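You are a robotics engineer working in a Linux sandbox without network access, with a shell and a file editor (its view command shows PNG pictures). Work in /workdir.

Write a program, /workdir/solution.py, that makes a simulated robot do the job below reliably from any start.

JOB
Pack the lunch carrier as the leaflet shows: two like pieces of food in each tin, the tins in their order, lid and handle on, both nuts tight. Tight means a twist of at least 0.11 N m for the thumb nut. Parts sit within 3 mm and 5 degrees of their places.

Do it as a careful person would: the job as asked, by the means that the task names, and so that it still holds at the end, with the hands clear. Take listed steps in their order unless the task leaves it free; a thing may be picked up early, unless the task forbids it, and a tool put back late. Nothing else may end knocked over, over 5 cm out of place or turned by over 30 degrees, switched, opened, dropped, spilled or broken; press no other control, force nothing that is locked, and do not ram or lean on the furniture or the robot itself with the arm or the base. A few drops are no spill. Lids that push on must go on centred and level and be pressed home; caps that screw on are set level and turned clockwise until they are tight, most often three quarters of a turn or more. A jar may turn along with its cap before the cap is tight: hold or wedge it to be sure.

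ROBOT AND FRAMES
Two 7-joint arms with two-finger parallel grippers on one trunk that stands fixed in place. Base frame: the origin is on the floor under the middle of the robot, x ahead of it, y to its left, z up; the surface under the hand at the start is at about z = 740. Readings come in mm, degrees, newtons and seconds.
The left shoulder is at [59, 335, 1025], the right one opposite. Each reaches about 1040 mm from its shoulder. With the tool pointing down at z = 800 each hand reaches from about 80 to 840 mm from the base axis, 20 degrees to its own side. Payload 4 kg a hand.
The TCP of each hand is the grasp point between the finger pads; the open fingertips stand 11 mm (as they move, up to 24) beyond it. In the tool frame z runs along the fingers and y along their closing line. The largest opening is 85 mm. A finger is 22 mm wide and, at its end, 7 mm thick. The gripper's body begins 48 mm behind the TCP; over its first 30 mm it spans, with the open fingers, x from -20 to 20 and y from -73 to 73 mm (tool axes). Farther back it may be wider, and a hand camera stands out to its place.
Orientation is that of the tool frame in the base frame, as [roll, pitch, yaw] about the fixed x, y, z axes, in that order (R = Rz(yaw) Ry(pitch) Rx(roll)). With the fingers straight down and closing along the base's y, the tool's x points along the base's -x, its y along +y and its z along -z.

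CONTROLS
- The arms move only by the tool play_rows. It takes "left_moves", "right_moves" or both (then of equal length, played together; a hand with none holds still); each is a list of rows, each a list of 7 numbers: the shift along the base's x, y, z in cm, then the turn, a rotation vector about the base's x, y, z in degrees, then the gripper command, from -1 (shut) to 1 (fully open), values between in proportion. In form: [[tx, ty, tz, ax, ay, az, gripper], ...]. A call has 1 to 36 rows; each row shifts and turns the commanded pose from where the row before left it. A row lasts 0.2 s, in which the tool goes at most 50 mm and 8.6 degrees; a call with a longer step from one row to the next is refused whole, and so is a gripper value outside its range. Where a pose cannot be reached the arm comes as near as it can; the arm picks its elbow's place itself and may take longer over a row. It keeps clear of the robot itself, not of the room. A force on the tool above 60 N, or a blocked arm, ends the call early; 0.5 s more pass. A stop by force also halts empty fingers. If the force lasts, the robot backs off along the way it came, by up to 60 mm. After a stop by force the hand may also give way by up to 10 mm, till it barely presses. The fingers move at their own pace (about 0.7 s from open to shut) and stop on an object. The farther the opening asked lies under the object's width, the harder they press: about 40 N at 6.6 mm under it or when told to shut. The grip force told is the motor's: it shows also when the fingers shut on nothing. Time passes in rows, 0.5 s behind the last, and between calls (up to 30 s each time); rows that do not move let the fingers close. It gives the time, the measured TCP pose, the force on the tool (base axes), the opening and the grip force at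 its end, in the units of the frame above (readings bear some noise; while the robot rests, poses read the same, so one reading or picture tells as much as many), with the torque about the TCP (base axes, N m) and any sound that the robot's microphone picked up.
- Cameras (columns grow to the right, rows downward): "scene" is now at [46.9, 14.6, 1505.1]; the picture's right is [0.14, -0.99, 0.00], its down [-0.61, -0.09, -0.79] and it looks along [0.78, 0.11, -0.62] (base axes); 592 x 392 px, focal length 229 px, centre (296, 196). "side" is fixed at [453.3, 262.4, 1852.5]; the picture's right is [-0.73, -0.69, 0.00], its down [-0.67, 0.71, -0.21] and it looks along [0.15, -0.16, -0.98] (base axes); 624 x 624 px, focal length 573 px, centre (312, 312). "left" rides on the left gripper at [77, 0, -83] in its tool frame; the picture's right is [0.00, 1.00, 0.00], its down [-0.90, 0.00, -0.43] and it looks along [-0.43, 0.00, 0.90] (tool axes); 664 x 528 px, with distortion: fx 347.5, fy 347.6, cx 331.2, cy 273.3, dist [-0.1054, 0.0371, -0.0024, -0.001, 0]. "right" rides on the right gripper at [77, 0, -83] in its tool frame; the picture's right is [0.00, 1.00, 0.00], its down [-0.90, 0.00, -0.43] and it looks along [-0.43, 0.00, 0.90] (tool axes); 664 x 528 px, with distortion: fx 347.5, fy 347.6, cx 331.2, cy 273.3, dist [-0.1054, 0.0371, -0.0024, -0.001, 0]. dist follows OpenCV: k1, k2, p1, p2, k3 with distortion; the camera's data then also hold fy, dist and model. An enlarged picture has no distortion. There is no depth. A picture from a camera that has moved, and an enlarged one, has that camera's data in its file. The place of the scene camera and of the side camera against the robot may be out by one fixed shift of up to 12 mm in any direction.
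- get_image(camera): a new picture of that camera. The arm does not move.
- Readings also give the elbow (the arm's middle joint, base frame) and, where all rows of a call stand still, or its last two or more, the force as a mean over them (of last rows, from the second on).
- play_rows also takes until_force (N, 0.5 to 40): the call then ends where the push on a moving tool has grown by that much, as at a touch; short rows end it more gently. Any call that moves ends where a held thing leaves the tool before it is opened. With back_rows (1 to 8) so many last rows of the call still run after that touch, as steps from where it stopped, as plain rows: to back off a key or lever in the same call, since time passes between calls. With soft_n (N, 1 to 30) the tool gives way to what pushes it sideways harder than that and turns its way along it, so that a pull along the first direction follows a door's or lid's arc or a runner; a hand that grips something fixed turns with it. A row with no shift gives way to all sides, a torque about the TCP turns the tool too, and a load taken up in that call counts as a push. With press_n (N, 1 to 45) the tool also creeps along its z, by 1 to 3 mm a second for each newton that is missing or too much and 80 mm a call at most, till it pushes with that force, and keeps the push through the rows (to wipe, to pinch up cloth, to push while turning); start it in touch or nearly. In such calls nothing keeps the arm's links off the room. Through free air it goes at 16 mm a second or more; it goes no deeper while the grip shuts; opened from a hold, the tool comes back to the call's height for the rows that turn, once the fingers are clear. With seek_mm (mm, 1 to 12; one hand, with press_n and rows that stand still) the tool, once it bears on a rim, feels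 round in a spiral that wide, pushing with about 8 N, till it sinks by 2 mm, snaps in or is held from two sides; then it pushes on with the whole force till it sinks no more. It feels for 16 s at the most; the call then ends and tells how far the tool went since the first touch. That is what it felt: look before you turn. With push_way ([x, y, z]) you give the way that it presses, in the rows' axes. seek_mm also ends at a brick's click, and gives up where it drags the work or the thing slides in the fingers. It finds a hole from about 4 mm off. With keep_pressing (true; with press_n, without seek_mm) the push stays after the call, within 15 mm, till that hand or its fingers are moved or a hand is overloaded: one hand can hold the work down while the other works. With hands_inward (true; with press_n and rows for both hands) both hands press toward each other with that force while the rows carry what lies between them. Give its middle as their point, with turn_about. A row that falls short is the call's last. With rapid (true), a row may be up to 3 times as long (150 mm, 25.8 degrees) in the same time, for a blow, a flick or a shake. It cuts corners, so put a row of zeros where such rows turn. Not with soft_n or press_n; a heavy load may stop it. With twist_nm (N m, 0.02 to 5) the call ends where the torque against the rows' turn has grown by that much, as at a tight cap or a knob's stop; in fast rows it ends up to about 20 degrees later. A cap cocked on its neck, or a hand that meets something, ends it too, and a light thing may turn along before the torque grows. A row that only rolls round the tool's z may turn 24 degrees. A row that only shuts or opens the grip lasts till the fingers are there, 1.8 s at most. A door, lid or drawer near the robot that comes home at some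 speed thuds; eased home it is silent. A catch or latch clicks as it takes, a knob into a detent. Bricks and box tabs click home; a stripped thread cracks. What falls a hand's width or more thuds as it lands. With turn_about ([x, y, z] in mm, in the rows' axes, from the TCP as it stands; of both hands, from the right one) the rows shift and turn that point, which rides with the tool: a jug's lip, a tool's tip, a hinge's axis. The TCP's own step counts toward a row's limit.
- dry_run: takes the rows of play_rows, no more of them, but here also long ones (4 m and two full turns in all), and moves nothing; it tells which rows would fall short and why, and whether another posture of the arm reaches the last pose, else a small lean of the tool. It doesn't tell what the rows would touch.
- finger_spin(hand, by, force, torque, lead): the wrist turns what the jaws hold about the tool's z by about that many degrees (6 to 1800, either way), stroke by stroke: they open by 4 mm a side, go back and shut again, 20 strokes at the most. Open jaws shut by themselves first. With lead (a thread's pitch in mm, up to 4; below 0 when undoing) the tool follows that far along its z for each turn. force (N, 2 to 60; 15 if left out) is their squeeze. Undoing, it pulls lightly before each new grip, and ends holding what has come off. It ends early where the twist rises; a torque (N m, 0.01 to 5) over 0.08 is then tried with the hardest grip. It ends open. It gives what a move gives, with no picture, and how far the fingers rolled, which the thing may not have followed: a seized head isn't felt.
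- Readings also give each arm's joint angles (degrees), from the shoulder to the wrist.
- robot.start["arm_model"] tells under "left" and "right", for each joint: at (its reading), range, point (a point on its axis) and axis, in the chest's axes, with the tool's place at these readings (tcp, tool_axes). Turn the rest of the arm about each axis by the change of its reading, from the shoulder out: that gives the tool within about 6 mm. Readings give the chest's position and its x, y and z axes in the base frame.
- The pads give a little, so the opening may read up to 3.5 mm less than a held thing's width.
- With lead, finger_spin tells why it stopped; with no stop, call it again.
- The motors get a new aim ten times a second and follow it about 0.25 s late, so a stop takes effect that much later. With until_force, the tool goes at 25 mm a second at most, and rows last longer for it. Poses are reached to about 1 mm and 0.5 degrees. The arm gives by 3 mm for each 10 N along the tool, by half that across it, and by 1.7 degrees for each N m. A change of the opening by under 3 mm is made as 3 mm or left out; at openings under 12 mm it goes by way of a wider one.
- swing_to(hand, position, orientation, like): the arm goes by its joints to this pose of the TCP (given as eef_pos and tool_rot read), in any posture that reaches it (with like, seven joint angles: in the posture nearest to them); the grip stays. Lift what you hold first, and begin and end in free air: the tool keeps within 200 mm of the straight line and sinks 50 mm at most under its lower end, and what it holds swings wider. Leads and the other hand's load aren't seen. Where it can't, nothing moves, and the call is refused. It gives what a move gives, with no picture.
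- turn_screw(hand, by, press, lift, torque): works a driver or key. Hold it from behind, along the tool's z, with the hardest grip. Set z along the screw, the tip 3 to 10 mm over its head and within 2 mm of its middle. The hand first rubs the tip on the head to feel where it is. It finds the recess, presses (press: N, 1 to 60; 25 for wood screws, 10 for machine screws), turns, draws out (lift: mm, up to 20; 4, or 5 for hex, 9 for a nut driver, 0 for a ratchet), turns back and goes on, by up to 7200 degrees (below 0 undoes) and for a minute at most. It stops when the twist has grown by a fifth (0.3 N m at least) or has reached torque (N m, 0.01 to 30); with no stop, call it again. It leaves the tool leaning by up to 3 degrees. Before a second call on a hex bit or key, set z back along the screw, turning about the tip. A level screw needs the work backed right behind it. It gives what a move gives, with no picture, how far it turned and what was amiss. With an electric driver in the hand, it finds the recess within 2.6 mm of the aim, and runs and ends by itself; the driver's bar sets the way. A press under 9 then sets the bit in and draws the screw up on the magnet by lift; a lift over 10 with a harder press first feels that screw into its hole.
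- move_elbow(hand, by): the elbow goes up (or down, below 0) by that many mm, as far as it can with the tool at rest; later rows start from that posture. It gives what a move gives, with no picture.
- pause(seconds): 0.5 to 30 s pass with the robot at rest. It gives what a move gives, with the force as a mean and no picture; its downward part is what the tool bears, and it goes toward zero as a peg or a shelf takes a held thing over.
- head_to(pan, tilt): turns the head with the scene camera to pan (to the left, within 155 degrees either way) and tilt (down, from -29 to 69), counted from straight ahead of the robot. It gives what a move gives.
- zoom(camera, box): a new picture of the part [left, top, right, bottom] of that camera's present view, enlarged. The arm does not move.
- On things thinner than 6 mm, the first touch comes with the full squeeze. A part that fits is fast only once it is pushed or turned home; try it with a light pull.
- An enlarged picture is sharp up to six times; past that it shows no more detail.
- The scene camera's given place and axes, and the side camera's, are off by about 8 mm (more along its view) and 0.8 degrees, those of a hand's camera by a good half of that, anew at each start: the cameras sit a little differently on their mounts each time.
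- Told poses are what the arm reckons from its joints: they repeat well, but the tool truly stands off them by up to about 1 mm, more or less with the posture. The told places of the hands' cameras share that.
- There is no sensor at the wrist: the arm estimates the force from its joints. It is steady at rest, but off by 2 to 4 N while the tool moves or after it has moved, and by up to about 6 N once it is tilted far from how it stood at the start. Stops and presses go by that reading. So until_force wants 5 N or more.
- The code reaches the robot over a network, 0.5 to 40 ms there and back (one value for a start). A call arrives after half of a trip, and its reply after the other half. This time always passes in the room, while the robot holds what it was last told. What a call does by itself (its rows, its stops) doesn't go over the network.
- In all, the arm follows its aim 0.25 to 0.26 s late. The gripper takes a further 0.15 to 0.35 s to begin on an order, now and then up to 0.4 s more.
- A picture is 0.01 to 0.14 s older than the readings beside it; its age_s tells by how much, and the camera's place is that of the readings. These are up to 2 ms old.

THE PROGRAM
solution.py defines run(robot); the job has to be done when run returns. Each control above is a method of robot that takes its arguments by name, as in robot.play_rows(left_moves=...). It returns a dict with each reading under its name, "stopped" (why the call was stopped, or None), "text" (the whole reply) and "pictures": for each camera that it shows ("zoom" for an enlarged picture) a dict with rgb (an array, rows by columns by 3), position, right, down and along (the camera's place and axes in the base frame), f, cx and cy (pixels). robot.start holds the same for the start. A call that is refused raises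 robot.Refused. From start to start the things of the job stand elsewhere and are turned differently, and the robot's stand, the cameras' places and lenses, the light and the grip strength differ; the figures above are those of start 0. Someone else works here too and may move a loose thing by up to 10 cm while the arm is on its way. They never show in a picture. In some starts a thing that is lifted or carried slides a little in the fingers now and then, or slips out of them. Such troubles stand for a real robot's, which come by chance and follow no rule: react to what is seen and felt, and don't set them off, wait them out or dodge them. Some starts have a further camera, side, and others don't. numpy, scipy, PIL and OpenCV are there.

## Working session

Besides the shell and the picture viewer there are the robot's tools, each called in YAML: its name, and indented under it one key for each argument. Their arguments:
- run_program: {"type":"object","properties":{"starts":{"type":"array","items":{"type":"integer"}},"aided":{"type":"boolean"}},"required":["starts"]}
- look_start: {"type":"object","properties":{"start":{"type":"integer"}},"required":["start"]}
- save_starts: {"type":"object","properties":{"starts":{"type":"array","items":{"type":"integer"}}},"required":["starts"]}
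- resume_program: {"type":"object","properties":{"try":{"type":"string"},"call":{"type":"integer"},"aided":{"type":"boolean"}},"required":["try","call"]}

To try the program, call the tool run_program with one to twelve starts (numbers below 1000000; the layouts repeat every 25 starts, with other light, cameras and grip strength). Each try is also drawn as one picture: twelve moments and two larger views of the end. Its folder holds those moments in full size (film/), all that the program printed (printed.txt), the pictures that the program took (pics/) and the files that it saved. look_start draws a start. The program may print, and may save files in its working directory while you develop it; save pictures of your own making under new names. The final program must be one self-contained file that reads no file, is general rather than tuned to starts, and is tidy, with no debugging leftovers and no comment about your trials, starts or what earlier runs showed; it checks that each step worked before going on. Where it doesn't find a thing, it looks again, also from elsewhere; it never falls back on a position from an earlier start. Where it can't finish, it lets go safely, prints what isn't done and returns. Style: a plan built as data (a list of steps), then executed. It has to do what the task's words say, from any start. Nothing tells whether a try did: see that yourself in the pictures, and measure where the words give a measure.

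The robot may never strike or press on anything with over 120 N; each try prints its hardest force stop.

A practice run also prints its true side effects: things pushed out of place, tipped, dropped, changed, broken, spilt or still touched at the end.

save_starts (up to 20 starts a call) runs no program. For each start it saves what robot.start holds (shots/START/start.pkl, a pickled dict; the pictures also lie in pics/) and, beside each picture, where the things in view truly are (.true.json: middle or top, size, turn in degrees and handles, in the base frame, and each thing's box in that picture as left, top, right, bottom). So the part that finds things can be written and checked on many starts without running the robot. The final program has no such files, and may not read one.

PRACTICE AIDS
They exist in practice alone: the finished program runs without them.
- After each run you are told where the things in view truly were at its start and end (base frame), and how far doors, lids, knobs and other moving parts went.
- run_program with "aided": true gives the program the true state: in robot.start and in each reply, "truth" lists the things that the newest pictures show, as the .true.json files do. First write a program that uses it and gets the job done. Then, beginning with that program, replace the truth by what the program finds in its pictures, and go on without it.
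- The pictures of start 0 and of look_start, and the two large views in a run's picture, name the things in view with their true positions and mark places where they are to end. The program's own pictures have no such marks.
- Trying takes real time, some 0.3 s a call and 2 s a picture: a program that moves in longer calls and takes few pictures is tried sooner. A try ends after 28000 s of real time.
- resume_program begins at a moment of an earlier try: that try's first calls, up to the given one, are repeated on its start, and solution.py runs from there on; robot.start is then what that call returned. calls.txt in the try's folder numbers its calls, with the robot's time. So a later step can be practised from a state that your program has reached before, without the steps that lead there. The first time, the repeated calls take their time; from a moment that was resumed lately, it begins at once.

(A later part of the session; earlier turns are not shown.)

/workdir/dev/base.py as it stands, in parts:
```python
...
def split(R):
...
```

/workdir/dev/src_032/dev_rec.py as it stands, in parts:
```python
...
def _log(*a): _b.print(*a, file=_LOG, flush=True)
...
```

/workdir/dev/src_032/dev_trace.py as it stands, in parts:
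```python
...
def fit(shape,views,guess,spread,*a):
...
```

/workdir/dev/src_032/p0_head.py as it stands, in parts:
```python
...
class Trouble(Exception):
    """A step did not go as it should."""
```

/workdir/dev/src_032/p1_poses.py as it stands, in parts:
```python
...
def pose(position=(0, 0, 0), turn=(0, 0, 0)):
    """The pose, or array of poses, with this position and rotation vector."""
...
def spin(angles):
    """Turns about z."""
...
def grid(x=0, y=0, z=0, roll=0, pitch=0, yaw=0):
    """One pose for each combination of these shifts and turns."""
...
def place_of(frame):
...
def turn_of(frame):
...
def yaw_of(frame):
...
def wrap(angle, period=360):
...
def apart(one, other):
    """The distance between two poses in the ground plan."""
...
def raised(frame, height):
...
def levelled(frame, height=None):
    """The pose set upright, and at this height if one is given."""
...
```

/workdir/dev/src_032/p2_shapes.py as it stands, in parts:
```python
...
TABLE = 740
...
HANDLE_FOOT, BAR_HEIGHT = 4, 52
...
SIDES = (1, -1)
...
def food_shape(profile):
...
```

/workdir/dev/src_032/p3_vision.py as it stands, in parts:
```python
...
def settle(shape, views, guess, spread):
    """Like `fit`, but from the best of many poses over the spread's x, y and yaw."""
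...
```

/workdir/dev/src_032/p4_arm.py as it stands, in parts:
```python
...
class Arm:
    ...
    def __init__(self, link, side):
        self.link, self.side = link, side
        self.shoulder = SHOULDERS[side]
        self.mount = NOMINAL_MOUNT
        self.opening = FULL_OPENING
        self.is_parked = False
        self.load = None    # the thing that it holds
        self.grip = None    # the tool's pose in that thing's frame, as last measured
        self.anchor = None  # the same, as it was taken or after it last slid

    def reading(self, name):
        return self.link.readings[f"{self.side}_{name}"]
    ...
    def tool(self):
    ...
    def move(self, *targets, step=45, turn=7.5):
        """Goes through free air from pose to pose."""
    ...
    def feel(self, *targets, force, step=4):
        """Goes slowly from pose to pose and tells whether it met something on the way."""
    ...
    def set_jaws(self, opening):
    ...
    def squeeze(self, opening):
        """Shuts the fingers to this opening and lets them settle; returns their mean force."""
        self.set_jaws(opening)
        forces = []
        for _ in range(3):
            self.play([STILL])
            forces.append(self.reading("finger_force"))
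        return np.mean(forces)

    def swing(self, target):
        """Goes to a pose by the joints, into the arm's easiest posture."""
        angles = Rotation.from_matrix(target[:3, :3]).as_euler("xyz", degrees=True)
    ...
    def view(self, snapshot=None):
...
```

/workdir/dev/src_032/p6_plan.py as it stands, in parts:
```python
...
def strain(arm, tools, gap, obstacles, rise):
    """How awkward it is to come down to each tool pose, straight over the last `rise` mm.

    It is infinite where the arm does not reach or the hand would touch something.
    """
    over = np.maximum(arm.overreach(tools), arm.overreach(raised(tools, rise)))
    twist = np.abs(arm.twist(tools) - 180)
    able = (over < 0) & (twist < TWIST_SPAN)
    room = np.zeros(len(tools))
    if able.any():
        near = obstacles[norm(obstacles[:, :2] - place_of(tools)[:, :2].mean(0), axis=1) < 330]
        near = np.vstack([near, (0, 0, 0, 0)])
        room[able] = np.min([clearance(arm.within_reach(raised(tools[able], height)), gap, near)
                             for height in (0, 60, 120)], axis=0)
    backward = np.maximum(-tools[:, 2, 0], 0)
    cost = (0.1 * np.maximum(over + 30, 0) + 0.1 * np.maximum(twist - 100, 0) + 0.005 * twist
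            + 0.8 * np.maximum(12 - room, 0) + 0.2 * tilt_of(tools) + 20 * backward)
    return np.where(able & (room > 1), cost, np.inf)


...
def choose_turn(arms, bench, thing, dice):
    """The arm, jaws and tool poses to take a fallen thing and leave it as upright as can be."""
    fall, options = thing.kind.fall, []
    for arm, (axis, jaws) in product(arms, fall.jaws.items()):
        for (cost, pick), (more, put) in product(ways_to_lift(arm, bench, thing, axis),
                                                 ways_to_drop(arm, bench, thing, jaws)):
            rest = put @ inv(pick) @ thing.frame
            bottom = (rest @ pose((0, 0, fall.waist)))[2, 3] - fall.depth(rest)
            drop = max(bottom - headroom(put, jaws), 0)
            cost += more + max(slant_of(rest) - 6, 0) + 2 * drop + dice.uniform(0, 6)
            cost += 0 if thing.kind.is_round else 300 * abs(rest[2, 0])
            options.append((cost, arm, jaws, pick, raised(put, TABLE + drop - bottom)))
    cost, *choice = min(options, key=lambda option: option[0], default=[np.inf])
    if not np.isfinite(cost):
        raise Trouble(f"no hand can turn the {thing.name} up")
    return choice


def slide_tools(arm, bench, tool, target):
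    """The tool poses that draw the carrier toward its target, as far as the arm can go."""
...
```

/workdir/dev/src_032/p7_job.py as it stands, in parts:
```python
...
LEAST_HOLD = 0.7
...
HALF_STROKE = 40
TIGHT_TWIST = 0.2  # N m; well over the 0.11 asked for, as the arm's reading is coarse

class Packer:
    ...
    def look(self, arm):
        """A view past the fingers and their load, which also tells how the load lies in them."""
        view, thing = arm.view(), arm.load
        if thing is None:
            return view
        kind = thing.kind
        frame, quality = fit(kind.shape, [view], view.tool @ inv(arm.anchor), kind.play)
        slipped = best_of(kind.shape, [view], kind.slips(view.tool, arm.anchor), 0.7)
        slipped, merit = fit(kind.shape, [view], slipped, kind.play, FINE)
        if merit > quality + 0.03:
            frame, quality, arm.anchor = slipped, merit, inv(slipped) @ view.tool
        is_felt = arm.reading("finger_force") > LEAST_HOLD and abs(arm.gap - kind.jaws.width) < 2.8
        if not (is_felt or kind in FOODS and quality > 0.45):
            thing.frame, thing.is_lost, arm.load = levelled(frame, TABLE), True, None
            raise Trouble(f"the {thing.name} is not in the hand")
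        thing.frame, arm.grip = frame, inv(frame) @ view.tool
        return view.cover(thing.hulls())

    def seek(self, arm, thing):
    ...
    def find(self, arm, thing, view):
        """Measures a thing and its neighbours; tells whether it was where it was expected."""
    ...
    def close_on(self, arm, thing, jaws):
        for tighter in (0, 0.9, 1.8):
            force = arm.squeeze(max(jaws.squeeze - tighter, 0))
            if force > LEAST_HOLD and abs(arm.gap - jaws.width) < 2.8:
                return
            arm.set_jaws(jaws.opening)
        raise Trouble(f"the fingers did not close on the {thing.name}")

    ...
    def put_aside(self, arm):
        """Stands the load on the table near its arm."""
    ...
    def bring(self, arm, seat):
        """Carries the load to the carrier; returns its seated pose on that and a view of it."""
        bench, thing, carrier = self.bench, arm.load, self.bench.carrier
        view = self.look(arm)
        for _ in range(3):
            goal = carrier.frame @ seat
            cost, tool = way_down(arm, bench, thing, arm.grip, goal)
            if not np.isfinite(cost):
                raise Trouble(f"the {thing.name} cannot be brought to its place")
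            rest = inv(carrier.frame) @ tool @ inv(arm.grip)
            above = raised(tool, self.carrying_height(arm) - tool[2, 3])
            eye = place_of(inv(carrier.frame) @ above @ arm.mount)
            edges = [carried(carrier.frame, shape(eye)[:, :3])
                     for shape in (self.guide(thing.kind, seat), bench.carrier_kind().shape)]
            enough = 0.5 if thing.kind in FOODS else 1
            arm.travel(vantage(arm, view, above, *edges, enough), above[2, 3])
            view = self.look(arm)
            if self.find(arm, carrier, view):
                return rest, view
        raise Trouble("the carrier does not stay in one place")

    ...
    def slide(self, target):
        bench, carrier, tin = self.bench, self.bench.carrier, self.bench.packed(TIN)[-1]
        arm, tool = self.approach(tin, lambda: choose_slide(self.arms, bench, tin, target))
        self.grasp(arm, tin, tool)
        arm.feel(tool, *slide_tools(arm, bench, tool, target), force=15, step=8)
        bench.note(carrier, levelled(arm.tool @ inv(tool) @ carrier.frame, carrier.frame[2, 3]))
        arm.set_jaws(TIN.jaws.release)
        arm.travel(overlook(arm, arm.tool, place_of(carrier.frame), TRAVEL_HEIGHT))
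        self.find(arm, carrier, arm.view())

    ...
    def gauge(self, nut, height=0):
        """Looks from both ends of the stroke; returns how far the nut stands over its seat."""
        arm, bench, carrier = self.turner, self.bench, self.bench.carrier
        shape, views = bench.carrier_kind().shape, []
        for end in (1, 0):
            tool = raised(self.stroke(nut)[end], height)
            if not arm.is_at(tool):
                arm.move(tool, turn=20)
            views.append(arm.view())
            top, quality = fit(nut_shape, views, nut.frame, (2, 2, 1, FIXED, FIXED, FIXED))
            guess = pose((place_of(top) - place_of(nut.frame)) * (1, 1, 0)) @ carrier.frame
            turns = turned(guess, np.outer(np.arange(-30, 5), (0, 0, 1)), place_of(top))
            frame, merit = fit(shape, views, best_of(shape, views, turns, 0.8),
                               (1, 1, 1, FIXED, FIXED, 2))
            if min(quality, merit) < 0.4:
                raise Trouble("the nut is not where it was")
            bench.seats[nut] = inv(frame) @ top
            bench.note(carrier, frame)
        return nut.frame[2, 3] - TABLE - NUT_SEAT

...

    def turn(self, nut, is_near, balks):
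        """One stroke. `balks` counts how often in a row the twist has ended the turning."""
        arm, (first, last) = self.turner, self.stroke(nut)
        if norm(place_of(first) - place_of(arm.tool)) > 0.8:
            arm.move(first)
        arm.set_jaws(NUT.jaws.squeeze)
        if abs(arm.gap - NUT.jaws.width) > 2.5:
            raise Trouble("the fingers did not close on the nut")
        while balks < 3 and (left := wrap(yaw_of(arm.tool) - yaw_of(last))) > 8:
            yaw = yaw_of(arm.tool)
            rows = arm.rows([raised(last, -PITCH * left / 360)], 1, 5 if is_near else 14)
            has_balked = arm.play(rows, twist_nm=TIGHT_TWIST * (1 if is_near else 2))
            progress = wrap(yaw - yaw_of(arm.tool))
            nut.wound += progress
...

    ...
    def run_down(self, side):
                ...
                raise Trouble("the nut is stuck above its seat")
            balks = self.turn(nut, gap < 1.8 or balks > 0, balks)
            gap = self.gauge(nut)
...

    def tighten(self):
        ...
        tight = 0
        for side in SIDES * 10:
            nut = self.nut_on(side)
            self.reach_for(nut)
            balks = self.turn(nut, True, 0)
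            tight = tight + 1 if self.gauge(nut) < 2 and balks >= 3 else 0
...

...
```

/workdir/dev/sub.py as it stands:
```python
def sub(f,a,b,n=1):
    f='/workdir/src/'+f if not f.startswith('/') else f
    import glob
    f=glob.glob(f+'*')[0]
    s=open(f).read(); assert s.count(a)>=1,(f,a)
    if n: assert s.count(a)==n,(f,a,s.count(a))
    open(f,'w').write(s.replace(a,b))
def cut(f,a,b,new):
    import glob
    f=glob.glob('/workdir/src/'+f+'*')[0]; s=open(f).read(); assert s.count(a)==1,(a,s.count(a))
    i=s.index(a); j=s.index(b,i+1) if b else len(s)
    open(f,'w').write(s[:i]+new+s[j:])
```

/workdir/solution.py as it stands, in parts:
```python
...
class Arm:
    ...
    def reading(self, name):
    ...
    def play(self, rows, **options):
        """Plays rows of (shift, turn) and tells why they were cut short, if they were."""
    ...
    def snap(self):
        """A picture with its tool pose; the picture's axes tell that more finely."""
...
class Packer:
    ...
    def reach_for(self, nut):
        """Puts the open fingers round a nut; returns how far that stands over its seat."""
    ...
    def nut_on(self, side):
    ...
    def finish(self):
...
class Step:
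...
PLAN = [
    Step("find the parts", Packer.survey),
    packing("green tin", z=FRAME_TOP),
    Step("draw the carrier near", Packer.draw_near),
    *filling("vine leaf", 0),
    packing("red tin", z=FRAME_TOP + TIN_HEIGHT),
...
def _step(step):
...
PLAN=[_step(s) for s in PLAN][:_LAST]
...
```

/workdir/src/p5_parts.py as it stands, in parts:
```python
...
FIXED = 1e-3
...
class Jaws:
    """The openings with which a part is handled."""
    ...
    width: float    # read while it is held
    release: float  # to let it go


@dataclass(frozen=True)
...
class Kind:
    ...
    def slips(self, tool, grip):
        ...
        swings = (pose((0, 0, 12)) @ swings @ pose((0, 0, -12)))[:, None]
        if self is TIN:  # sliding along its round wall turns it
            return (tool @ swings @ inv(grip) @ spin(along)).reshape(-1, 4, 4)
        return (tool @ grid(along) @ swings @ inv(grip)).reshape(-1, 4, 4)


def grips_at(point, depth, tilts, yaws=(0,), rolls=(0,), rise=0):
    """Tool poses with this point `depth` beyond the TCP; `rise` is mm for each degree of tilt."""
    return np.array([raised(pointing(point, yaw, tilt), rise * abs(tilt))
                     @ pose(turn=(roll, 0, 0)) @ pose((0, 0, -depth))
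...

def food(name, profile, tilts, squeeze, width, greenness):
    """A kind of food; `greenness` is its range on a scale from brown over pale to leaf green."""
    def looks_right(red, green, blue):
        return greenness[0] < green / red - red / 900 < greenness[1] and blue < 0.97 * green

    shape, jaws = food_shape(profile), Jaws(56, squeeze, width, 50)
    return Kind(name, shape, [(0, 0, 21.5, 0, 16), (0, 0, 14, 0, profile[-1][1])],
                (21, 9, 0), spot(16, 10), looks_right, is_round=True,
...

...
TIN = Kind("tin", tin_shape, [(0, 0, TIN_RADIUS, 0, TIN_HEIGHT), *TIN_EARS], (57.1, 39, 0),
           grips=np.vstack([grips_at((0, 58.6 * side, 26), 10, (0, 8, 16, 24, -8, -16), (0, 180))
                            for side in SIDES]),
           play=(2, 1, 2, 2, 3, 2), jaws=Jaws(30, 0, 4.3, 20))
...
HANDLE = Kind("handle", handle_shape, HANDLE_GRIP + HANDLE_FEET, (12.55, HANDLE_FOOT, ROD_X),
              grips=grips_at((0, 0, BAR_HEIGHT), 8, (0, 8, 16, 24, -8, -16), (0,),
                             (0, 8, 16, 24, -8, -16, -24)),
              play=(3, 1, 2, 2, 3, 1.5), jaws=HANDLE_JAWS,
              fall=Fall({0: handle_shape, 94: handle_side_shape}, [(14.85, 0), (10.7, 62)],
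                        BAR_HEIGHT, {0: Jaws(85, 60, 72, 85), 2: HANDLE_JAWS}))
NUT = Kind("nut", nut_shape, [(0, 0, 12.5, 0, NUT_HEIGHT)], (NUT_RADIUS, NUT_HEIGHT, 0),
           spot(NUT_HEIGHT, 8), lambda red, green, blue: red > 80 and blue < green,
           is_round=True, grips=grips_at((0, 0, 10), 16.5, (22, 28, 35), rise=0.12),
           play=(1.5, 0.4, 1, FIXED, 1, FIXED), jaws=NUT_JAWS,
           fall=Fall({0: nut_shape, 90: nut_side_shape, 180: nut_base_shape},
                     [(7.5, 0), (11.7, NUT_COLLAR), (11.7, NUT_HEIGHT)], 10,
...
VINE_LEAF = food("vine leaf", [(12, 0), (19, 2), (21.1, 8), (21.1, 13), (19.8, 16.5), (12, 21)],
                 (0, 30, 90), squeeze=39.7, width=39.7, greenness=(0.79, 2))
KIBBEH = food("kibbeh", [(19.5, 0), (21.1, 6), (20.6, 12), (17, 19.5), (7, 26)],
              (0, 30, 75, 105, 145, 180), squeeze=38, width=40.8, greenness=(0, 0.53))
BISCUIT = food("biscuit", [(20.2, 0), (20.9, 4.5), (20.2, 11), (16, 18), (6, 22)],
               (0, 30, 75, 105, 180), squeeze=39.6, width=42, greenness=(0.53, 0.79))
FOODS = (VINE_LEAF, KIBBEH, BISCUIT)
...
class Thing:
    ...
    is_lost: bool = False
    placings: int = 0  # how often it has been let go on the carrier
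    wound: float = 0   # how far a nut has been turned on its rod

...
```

```bash
cd /workdir; cat > /tmp/e2.py <<'EOF'
exec(open('/workdir/dev/sub.py').read())
# jaws: least force
sub('p5','''    release: float  # to let it go
''','''    release: float  # to let it go
    is_soft: bool = False  # it is held so lightly that the force does not tell of it
''')
sub('p5','''def food(name, profile, tilts, squeeze, width, greenness):
    """A kind of food; `greenness` is its range on a scale from brown over pale to leaf green."""
    def looks_right(red, green, blue):
        return greenness[0] < green / red - red / 900 < greenness[1] and blue < 0.97 * green

    shape, jaws = food_shape(profile), Jaws(56, squeeze, width, 50)
''','''def food(name, profile, tilts, jaws, greenness):
    """A kind of food; `greenness` is its range on a scale from brown over pale to leaf green."""
    def looks_right(red, green, blue):
        return greenness[0] < green / red - red / 900 < greenness[1] and blue < 0.97 * green

    shape = food_shape(profile)
''')
sub('p5','(0, 30, 90), squeeze=39.7, width=39.7, greenness=(0.79, 2))','(0, 30, 90), Jaws(56, 39.7, 39.7, 50, is_soft=True), greenness=(0.79, 2))')
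sub('p5','(0, 30, 75, 105, 145, 180), squeeze=38, width=40.8, greenness=(0, 0.53))','(0, 30, 75, 105, 145, 180), Jaws(56, 38, 40.8, 50), greenness=(0, 0.53))')
sub('p5','(0, 30, 75, 105, 180), squeeze=39.6, width=42, greenness=(0.53, 0.79))','(0, 30, 75, 105, 180), Jaws(56, 39.6, 42, 50), greenness=(0.53, 0.79))')
sub('p5','''    placings: int = 0  # how often it has been let go on the carrier
''','''    losses: int = 0    # how often it was missed from the hand
    placings: int = 0  # how often it has been let go on the carrier
''')
sub('p5','''        if self is TIN:  # sliding along its round wall turns it
            return (tool @ swings @ inv(grip) @ spin(along)).reshape(-1, 4, 4)
        return (tool @ grid(along) @ swings @ inv(grip)).reshape(-1, 4, 4)
''','''        if self is TIN:  # sliding along its round wall turns it
            return (tool @ swings @ inv(grip) @ spin(along)).reshape(-1, 4, 4)
        frames = (tool @ grid(along) @ swings @ inv(grip)).reshape(-1, 1, 4, 4)
        if self is HANDLE:  # it rolls on its round bar
            bar = pose((0, 0, BAR_HEIGHT))
            frames = frames @ bar @ grid(roll=np.arange(-12, 13, 2)) @ inv(bar)
        return frames.reshape(-1, 4, 4)
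''')
sub('p4','''        self.anchor = None  # the same, as it was taken or after it last slid
''','''        self.anchor = None  # the same, as it was taken or after it last slid
        self.sureness = 0   # how well the newest picture bore that pose out
''')
sub('p7','''        if merit > quality + 0.03:
''','''        if merit > quality + (0.12 if kind is NUT else 0.03):  # a nut looks alike in many poses
''')
sub('p7','''            thing.frame, thing.is_lost, arm.load = levelled(frame, TABLE), True, None
            raise Trouble(f"the {thing.name} is not in the hand")
        thing.frame, arm.grip = frame, inv(frame) @ view.tool
''','''            thing.frame, thing.is_lost, arm.load = levelled(frame, TABLE), True, None
            thing.losses += 1
            raise Trouble(f"the {thing.name} is not in the hand")
        thing.frame, arm.grip, arm.sureness = frame, inv(frame) @ view.tool, quality
''')
sub('p7','''        for tighter in (0, 0.9, 1.8):
            force = arm.squeeze(max(jaws.squeeze - tighter, 0))
            if force > LEAST_HOLD and abs(arm.gap - jaws.width) < 2.8:
                return
''','''        for tighter in [0.6 * min(max(thing.losses - 1, 0), 3)] if jaws.is_soft else (0, 0.9, 1.8):
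            force = arm.squeeze(max(jaws.squeeze - tighter, 0))
            if (force > LEAST_HOLD or jaws.is_soft) and abs(arm.gap - jaws.width) < 2.8:
                return
''')
sub('p7','''            if not np.isfinite(cost):
                raise Trouble(f"the {thing.name} cannot be brought to its place")
            rest =''','''            if not np.isfinite(cost):
                break
            rest =''')
sub('p7','''            view = self.look(arm)
            if self.find(arm, carrier, view):
                return rest, view
        raise Trouble("the carrier does not stay in one place")
''','''            view = self.look(arm)
            if arm.sureness < 0.5 and thing.kind not in FOODS:
                break
            if self.find(arm, carrier, view):
                return rest, view
        self.put_aside(arm)
        raise Trouble(f"the {thing.name} cannot be brought to its place as it is held")
''')
sub('p7','''        for _ in range(3):
            skew = wrap(yaw_of(target) - yaw_of(carrier.frame), 180)
            if apart(carrier.frame, target) < 12 and abs(skew) < 8:
                return
            self.slide(target)
        raise Trouble("the carrier does not come along")
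''','''        for is_last in [False] * 4 + [True]:
            skew = wrap(yaw_of(target) - yaw_of(carrier.frame), 180)
            if apart(carrier.frame, target) < 12 and abs(skew) < 8:
                return
            if is_last:
                raise Trouble("the carrier does not come along")
            self.slide(target)
''')
sub('p7','''        arm.feel(tool, *slide_tools(arm, bench, tool, target), force=15, step=8)
''','''        arm.feel(*raised(slide_tools(arm, bench, tool, target), 2), force=25, step=8)
        arm.move(pose(place_of(arm.tool) - (0, 0, arm.tool[2, 3] - tool[2, 3])) @ pose(turn=turn_of(arm.tool)))
''')
sub('p7','''        arm.move(pose(place_of(arm.tool) - (0, 0, arm.tool[2, 3] - tool[2, 3])) @ pose(turn=turn_of(arm.tool)))
''','''        arm.move(raised(arm.tool, tool[2, 3] - arm.tool[2, 3]))
''')
sub('p7','top, quality = fit(nut_shape, views, nut.frame, (2, 2, 1, FIXED, FIXED, FIXED))','top, quality = settle(nut_shape, views, nut.frame, (5, 5, 1, FIXED, FIXED, FIXED))')
sub('p7','''    def turn(self, nut, is_near, balks):''','''    def turn(self, nut, squeeze, is_near, balks):''')
sub('p7','arm.set_jaws(NUT.jaws.squeeze)','arm.set_jaws(squeeze)')
sub('p7','balks = self.turn(nut, gap < 1.8 or balks > 0, balks)','balks = self.turn(nut, NUT.jaws.squeeze, gap < 1.8 or balks > 0, balks)')
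sub('p7','balks = self.turn(nut, True, 0)','balks = self.turn(nut, TIGHT_SQUEEZE, True, 0)')
sub('p7','for side in SIDES * 10:','for side in SIDES * 7:')
sub('p7','''TIGHT_TWIST = 0.2''','''TIGHT_SQUEEZE = 17
TIGHT_TWIST = 0.2''')
sub('p6','''    cost = (0.1 * np.maximum(over + 30, 0) + 0.1 * np.maximum(twist - 100, 0) + 0.005 * twist
            + 0.8''','''    cost = (0.1 * np.maximum(over + 30, 0) + 0.4 * np.maximum(over + 12, 0)
            + 0.1 * np.maximum(twist - 100, 0) + 0.005 * twist
            + 0.8''')
EOF
python3 /tmp/e2.py; cat src/dev_rec.py; sed -n '/== draw the carrier near/,/== pack the vine/p' runs/032_start50/log.txt | grep "#" | sed -E 's/ +/ /g' | cut -c1-140 | head -24
```

```text
# ---- development harness
import pickle as _pickle, builtins as _b, time as _time, traceback as _tb
np.set_printoptions(precision=1, suppress=True, linewidth=220)
_LOG = open('log.txt', 'w')
def _log(*a): _b.print(*a, file=_LOG, flush=True)
class _Rec:
    def __init__(s, robot):
        s.r = robot; s.start = robot.start; s.Refused = robot.Refused; s.n = 0; s.f = open('replies.pkl', 'wb'); s.truth = {}; s.t = 0; s.keep('start', {}, robot.start)
    def keep(s, name, k, o):
        d = dict(o); d['pictures'] = {c: {a: b for a, b in p.items() if a != 'rgb'} for c, p in (o.get('pictures') or {}).items()}
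        _pickle.dump((s.n, name, k, d), s.f); s.f.flush(); s.t = o.get('time_s', s.t)
        new = {}
        for t in o.get('truth') or []: new.setdefault(t['name'], []).append(t)
        s.truth = new if o.get('pictures') else s.truth
    def __getattr__(s, name):
        def f(**k):
            s.n += 1
            try: o = getattr(s.r, name)(**k)
            except s.Refused as e: _log(f'  #{s.n} {name} REFUSED {e}'); raise
            s.keep(name, k, o)
            if name != 'get_image' and 'left_eef_pos' in o:
                h = k.get('hand') or ('left' if 'left_moves' in k else 'right')
                extra = [l for l in o['text'].split('\n') if not l.startswith(('left', 'right', 'time_s', 'chest', 'head'))]
                opt = {a: b for a, b in k.items() if not a.endswith('moves') and name == 'play_rows'}
                _log(f"  #{s.n} {h[0]} {o['time_s']} n{len(k.get(h + '_moves', []))}", *[np.array(o[h + '_' + a]) for a in ('eef_pos', 'tool_rot', 'force')], 'Tz', o[h + '_torque'][2], 'g', o[h + '_finger_gap'], o[h + '_finger_force'], 'j7', o[h + '_joint angles'][6], opt or '', extra or '')
            return o
        return f
== draw the carrier near #50 t85.0 cpu14
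 #51 l 86.6 n2 [ 682.4 106.9 1000.5] [-179.8 0.4 -90.4] [0.7 0.7 0.3] Tz 0.05 g 20.0 0.1 j7 62.7 
 #52 l 90.4 n14 [554.6 106.2 999.5] [179.9 -22.1 -30.1] [ 1.1 0.2 -0.2] Tz 0.02 g 42.0 0.0 j7 -10.2 
 #54 l 93.4 n12 [613. 71.8 812.1] [179.9 -21.9 -29.7] [2.4 0.6 1.7] Tz 0.05 g 42.0 0.0 j7 -22.6 
 #56 l 96.3 n12 [614.9 71.7 768.3] [179.9 -21.9 -29.7] [ 1.4 -0.5 1. ] Tz 0.21 g 42.0 0.0 j7 -24.7 {'until_force': 7} 
 #57 l 98.3 n2 [614.9 71.6 768.1] [179.9 -21.9 -30.1] [ 1.4 -0.4 0.7] Tz 0.15 g 23.9 18.2 j7 -24.2 
 #58 l 99.0 n1 [614.9 71.6 768.1] [179.9 -21.9 -30.1] [ 1.4 -0.4 0.7] Tz 0.13 g 23.9 17.8 j7 -24.2 
 #59 l 99.7 n1 [614.9 71.6 768.1] [179.9 -21.9 -30.1] [ 1.4 -0.4 0.6] Tz 0.14 g 23.9 18.5 j7 -24.2 
 #60 l 100.4 n1 [614.9 71.6 768.1] [179.9 -21.9 -30.1] [ 1.4 -0.5 0.4] Tz 0.14 g 23.9 18.2 j7 -24.2 
 #61 l 101.7 n4 [614.3 71.6 793.4] [179.9 -21.9 -30.1] [ 0.3 0.3 -2.7] Tz 0.04 g 23.9 18.8 j7 -23.6 
 #63 l 105.9 n18 [665.2 249.6 787.9] [-180. -22. -0.1] [1.7 0.1 0.1] Tz 0.16 g 23.9 18.0 j7 -38.1 
 #65 l 108.1 n8 [664.8 250. 768.1] [180. -22.1 -0.1] [0.5 1. 4.5] Tz 0.2 g 23.9 18.0 j7 -39.3 {'until_force': 6} 
 #66 l 109.4 n2 [664.9 250. 765.8] [180. -22. -0.1] [1.6 0.6 1. ] Tz 0.33 g 33.2 0.1 j7 -39.4 
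 #67 l 112.0 n8 [ 664.4 249.9 1000.8] [180. -22. -0.1] [ 2. 0.4 -0.6] Tz -0.07 g 33.2 0.1 j7 -24.4 
 #68 l 116.1 n18 [679.7 97.9 999.2] [179.8 0. -90.5] [ 1.1 1.3 -0.2] Tz 0.08 g 30.4 0.1 j7 62.4 
 #70 l 118.9 n11 [677.1 101.1 827.7] [-179.7 0.1 -91. ] [ 1.2 0.2 -0.7] Tz 0.1 g 30.4 0.0 j7 53.8 
 #72 l 122.0 n12 [677.8 101.3 783.4] [179.9 0. -90.5] [ 1.7 -0.3 0.4] Tz 0.2 g 30.4 0.1 j7 53.0 {'until_force': 7} 
 #73 l 123.5 n2 [677.7 101.2 783.3] [179.9 0. -90.6] [ 1.5 -0.7 0.3] Tz 0.11 g 4.3 35.2 j7 53.1 
 #74 l 124.2 n1 [677.7 101.2 783.3] [179.9 0. -90.6] [ 1.3 -0.3 0.2] Tz 0.09 g 4.3 35.4 j7 53.1 
 #75 l 124.9 n1 [677.7 101.2 783.3] [179.9 0. -90.6] [ 1.3 -0.5 0.5] Tz 0.1 g 4.3 35.0 j7 53.1 
 #76 l 125.7 n1 [677.7 101.2 783.3] [179.9 0. -90.6] [ 1.1 -0.3 0.3] Tz 0.1 g 4.3 35.0 j7 53.1 
 #77 l 127.8 n26 [659. 103.7 783.6] [179.9 -0.1 -94.4] [-2.4 1.7 1.9] Tz 0.16 g 4.3 35.1 j7 54.3 {'until_force': 15} ["stopped in row 8 (lef
 #78 l 129.1 n2 [660.3 103. 782.5] [179.8 -0.1 -95.2] [-0.1 0.1 0.7] Tz 0.19 g 20.0 0.1 j7 55.1 
 #79 l 132.0 n12 [ 674.2 89.6 1000.4] [179.8 -0.1 -95.1] [ 0.7 0.5 -0.4] Tz 0.15 g 20.0 0.0 j7 66.0 
```

```bash
cd /workdir; python3 - <<'EOF'
s=open('src/dev_rec.py').read()
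s=s.replace("            s.n += 1\n","            s.n += 1\n            if s.t > 1900: raise TimeoutError('watchdog')\n")
open('src/dev_rec.py','w').write(s)
EOF
cat > dev/x_tight.py <<'EOF'
def _probe(p):
    arm=p.turner; nut=p.nut_on(-1); p.reach_for(nut)
    def state(tag):
        arm.snap(); T=_R[0].truth; c=T['carrier frame'][0]; n=min(T['thumb nut'],key=lambda t:norm(place_of(arm.tool)-t['centre']))
        _log('XX',tag,'tool %.1f'%yaw_of(arm.tool),'carrier',c['yaw'],'rel',(n['yaw']-c['yaw'])%360,'g',arm.gap,arm.reading('finger_force'),[l for l in arm.link.readings['text'].split('\n') if 'sound' in l or 'crack' in l])
    state('open'); arm.set_jaws(0); state('shut')
    for thr in (0.15,0.2,0.25,0.3,0.4,0.6):
        st=arm.play([[0,0,0,0,0,-3]]*4,twist_nm=thr); state(f'{thr} {bool(st)}')
    arm.set_jaws(33); p.finish()
PLAN.append(_step(Step('probe',_probe)))
_run1=run
def run(robot):
    global TIGHT_SQUEEZE
    TIGHT_SQUEEZE=(16,18)[int(abs(robot.start['left_eef_pos'][0])*10)%2]; _log('XX squeeze',TIGHT_SQUEEZE); _run1(robot)
EOF
./build.sh; cat dev/x_tight.py >> solution.py; python3 -m py_compile solution.py; rm -rf __pycache__; export OMP_NUM_THREADS=1; timeout 500 python3 dev/t4.py 2>&1 | tail -5 | cut -c1-200
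```

```text
21 l slide 117/62->[594 104] l0 n25(1) room55/55 r r l l l l l r lid:r35/35(14) r l l
22 l l l slide 212/-64->[546 152] l0 n25(2) room46/54 l l l l l l l l r r l l
23 l l slide 100/68->[630  56] l0 n25(2) room56/64 r r l l r l l r r r r nut:r28/28(19)
24 l l l slide 115/-27->[618 116] l0 n25(1) room33/51 l l l l l l l r r r l l
3.561704397201538
```

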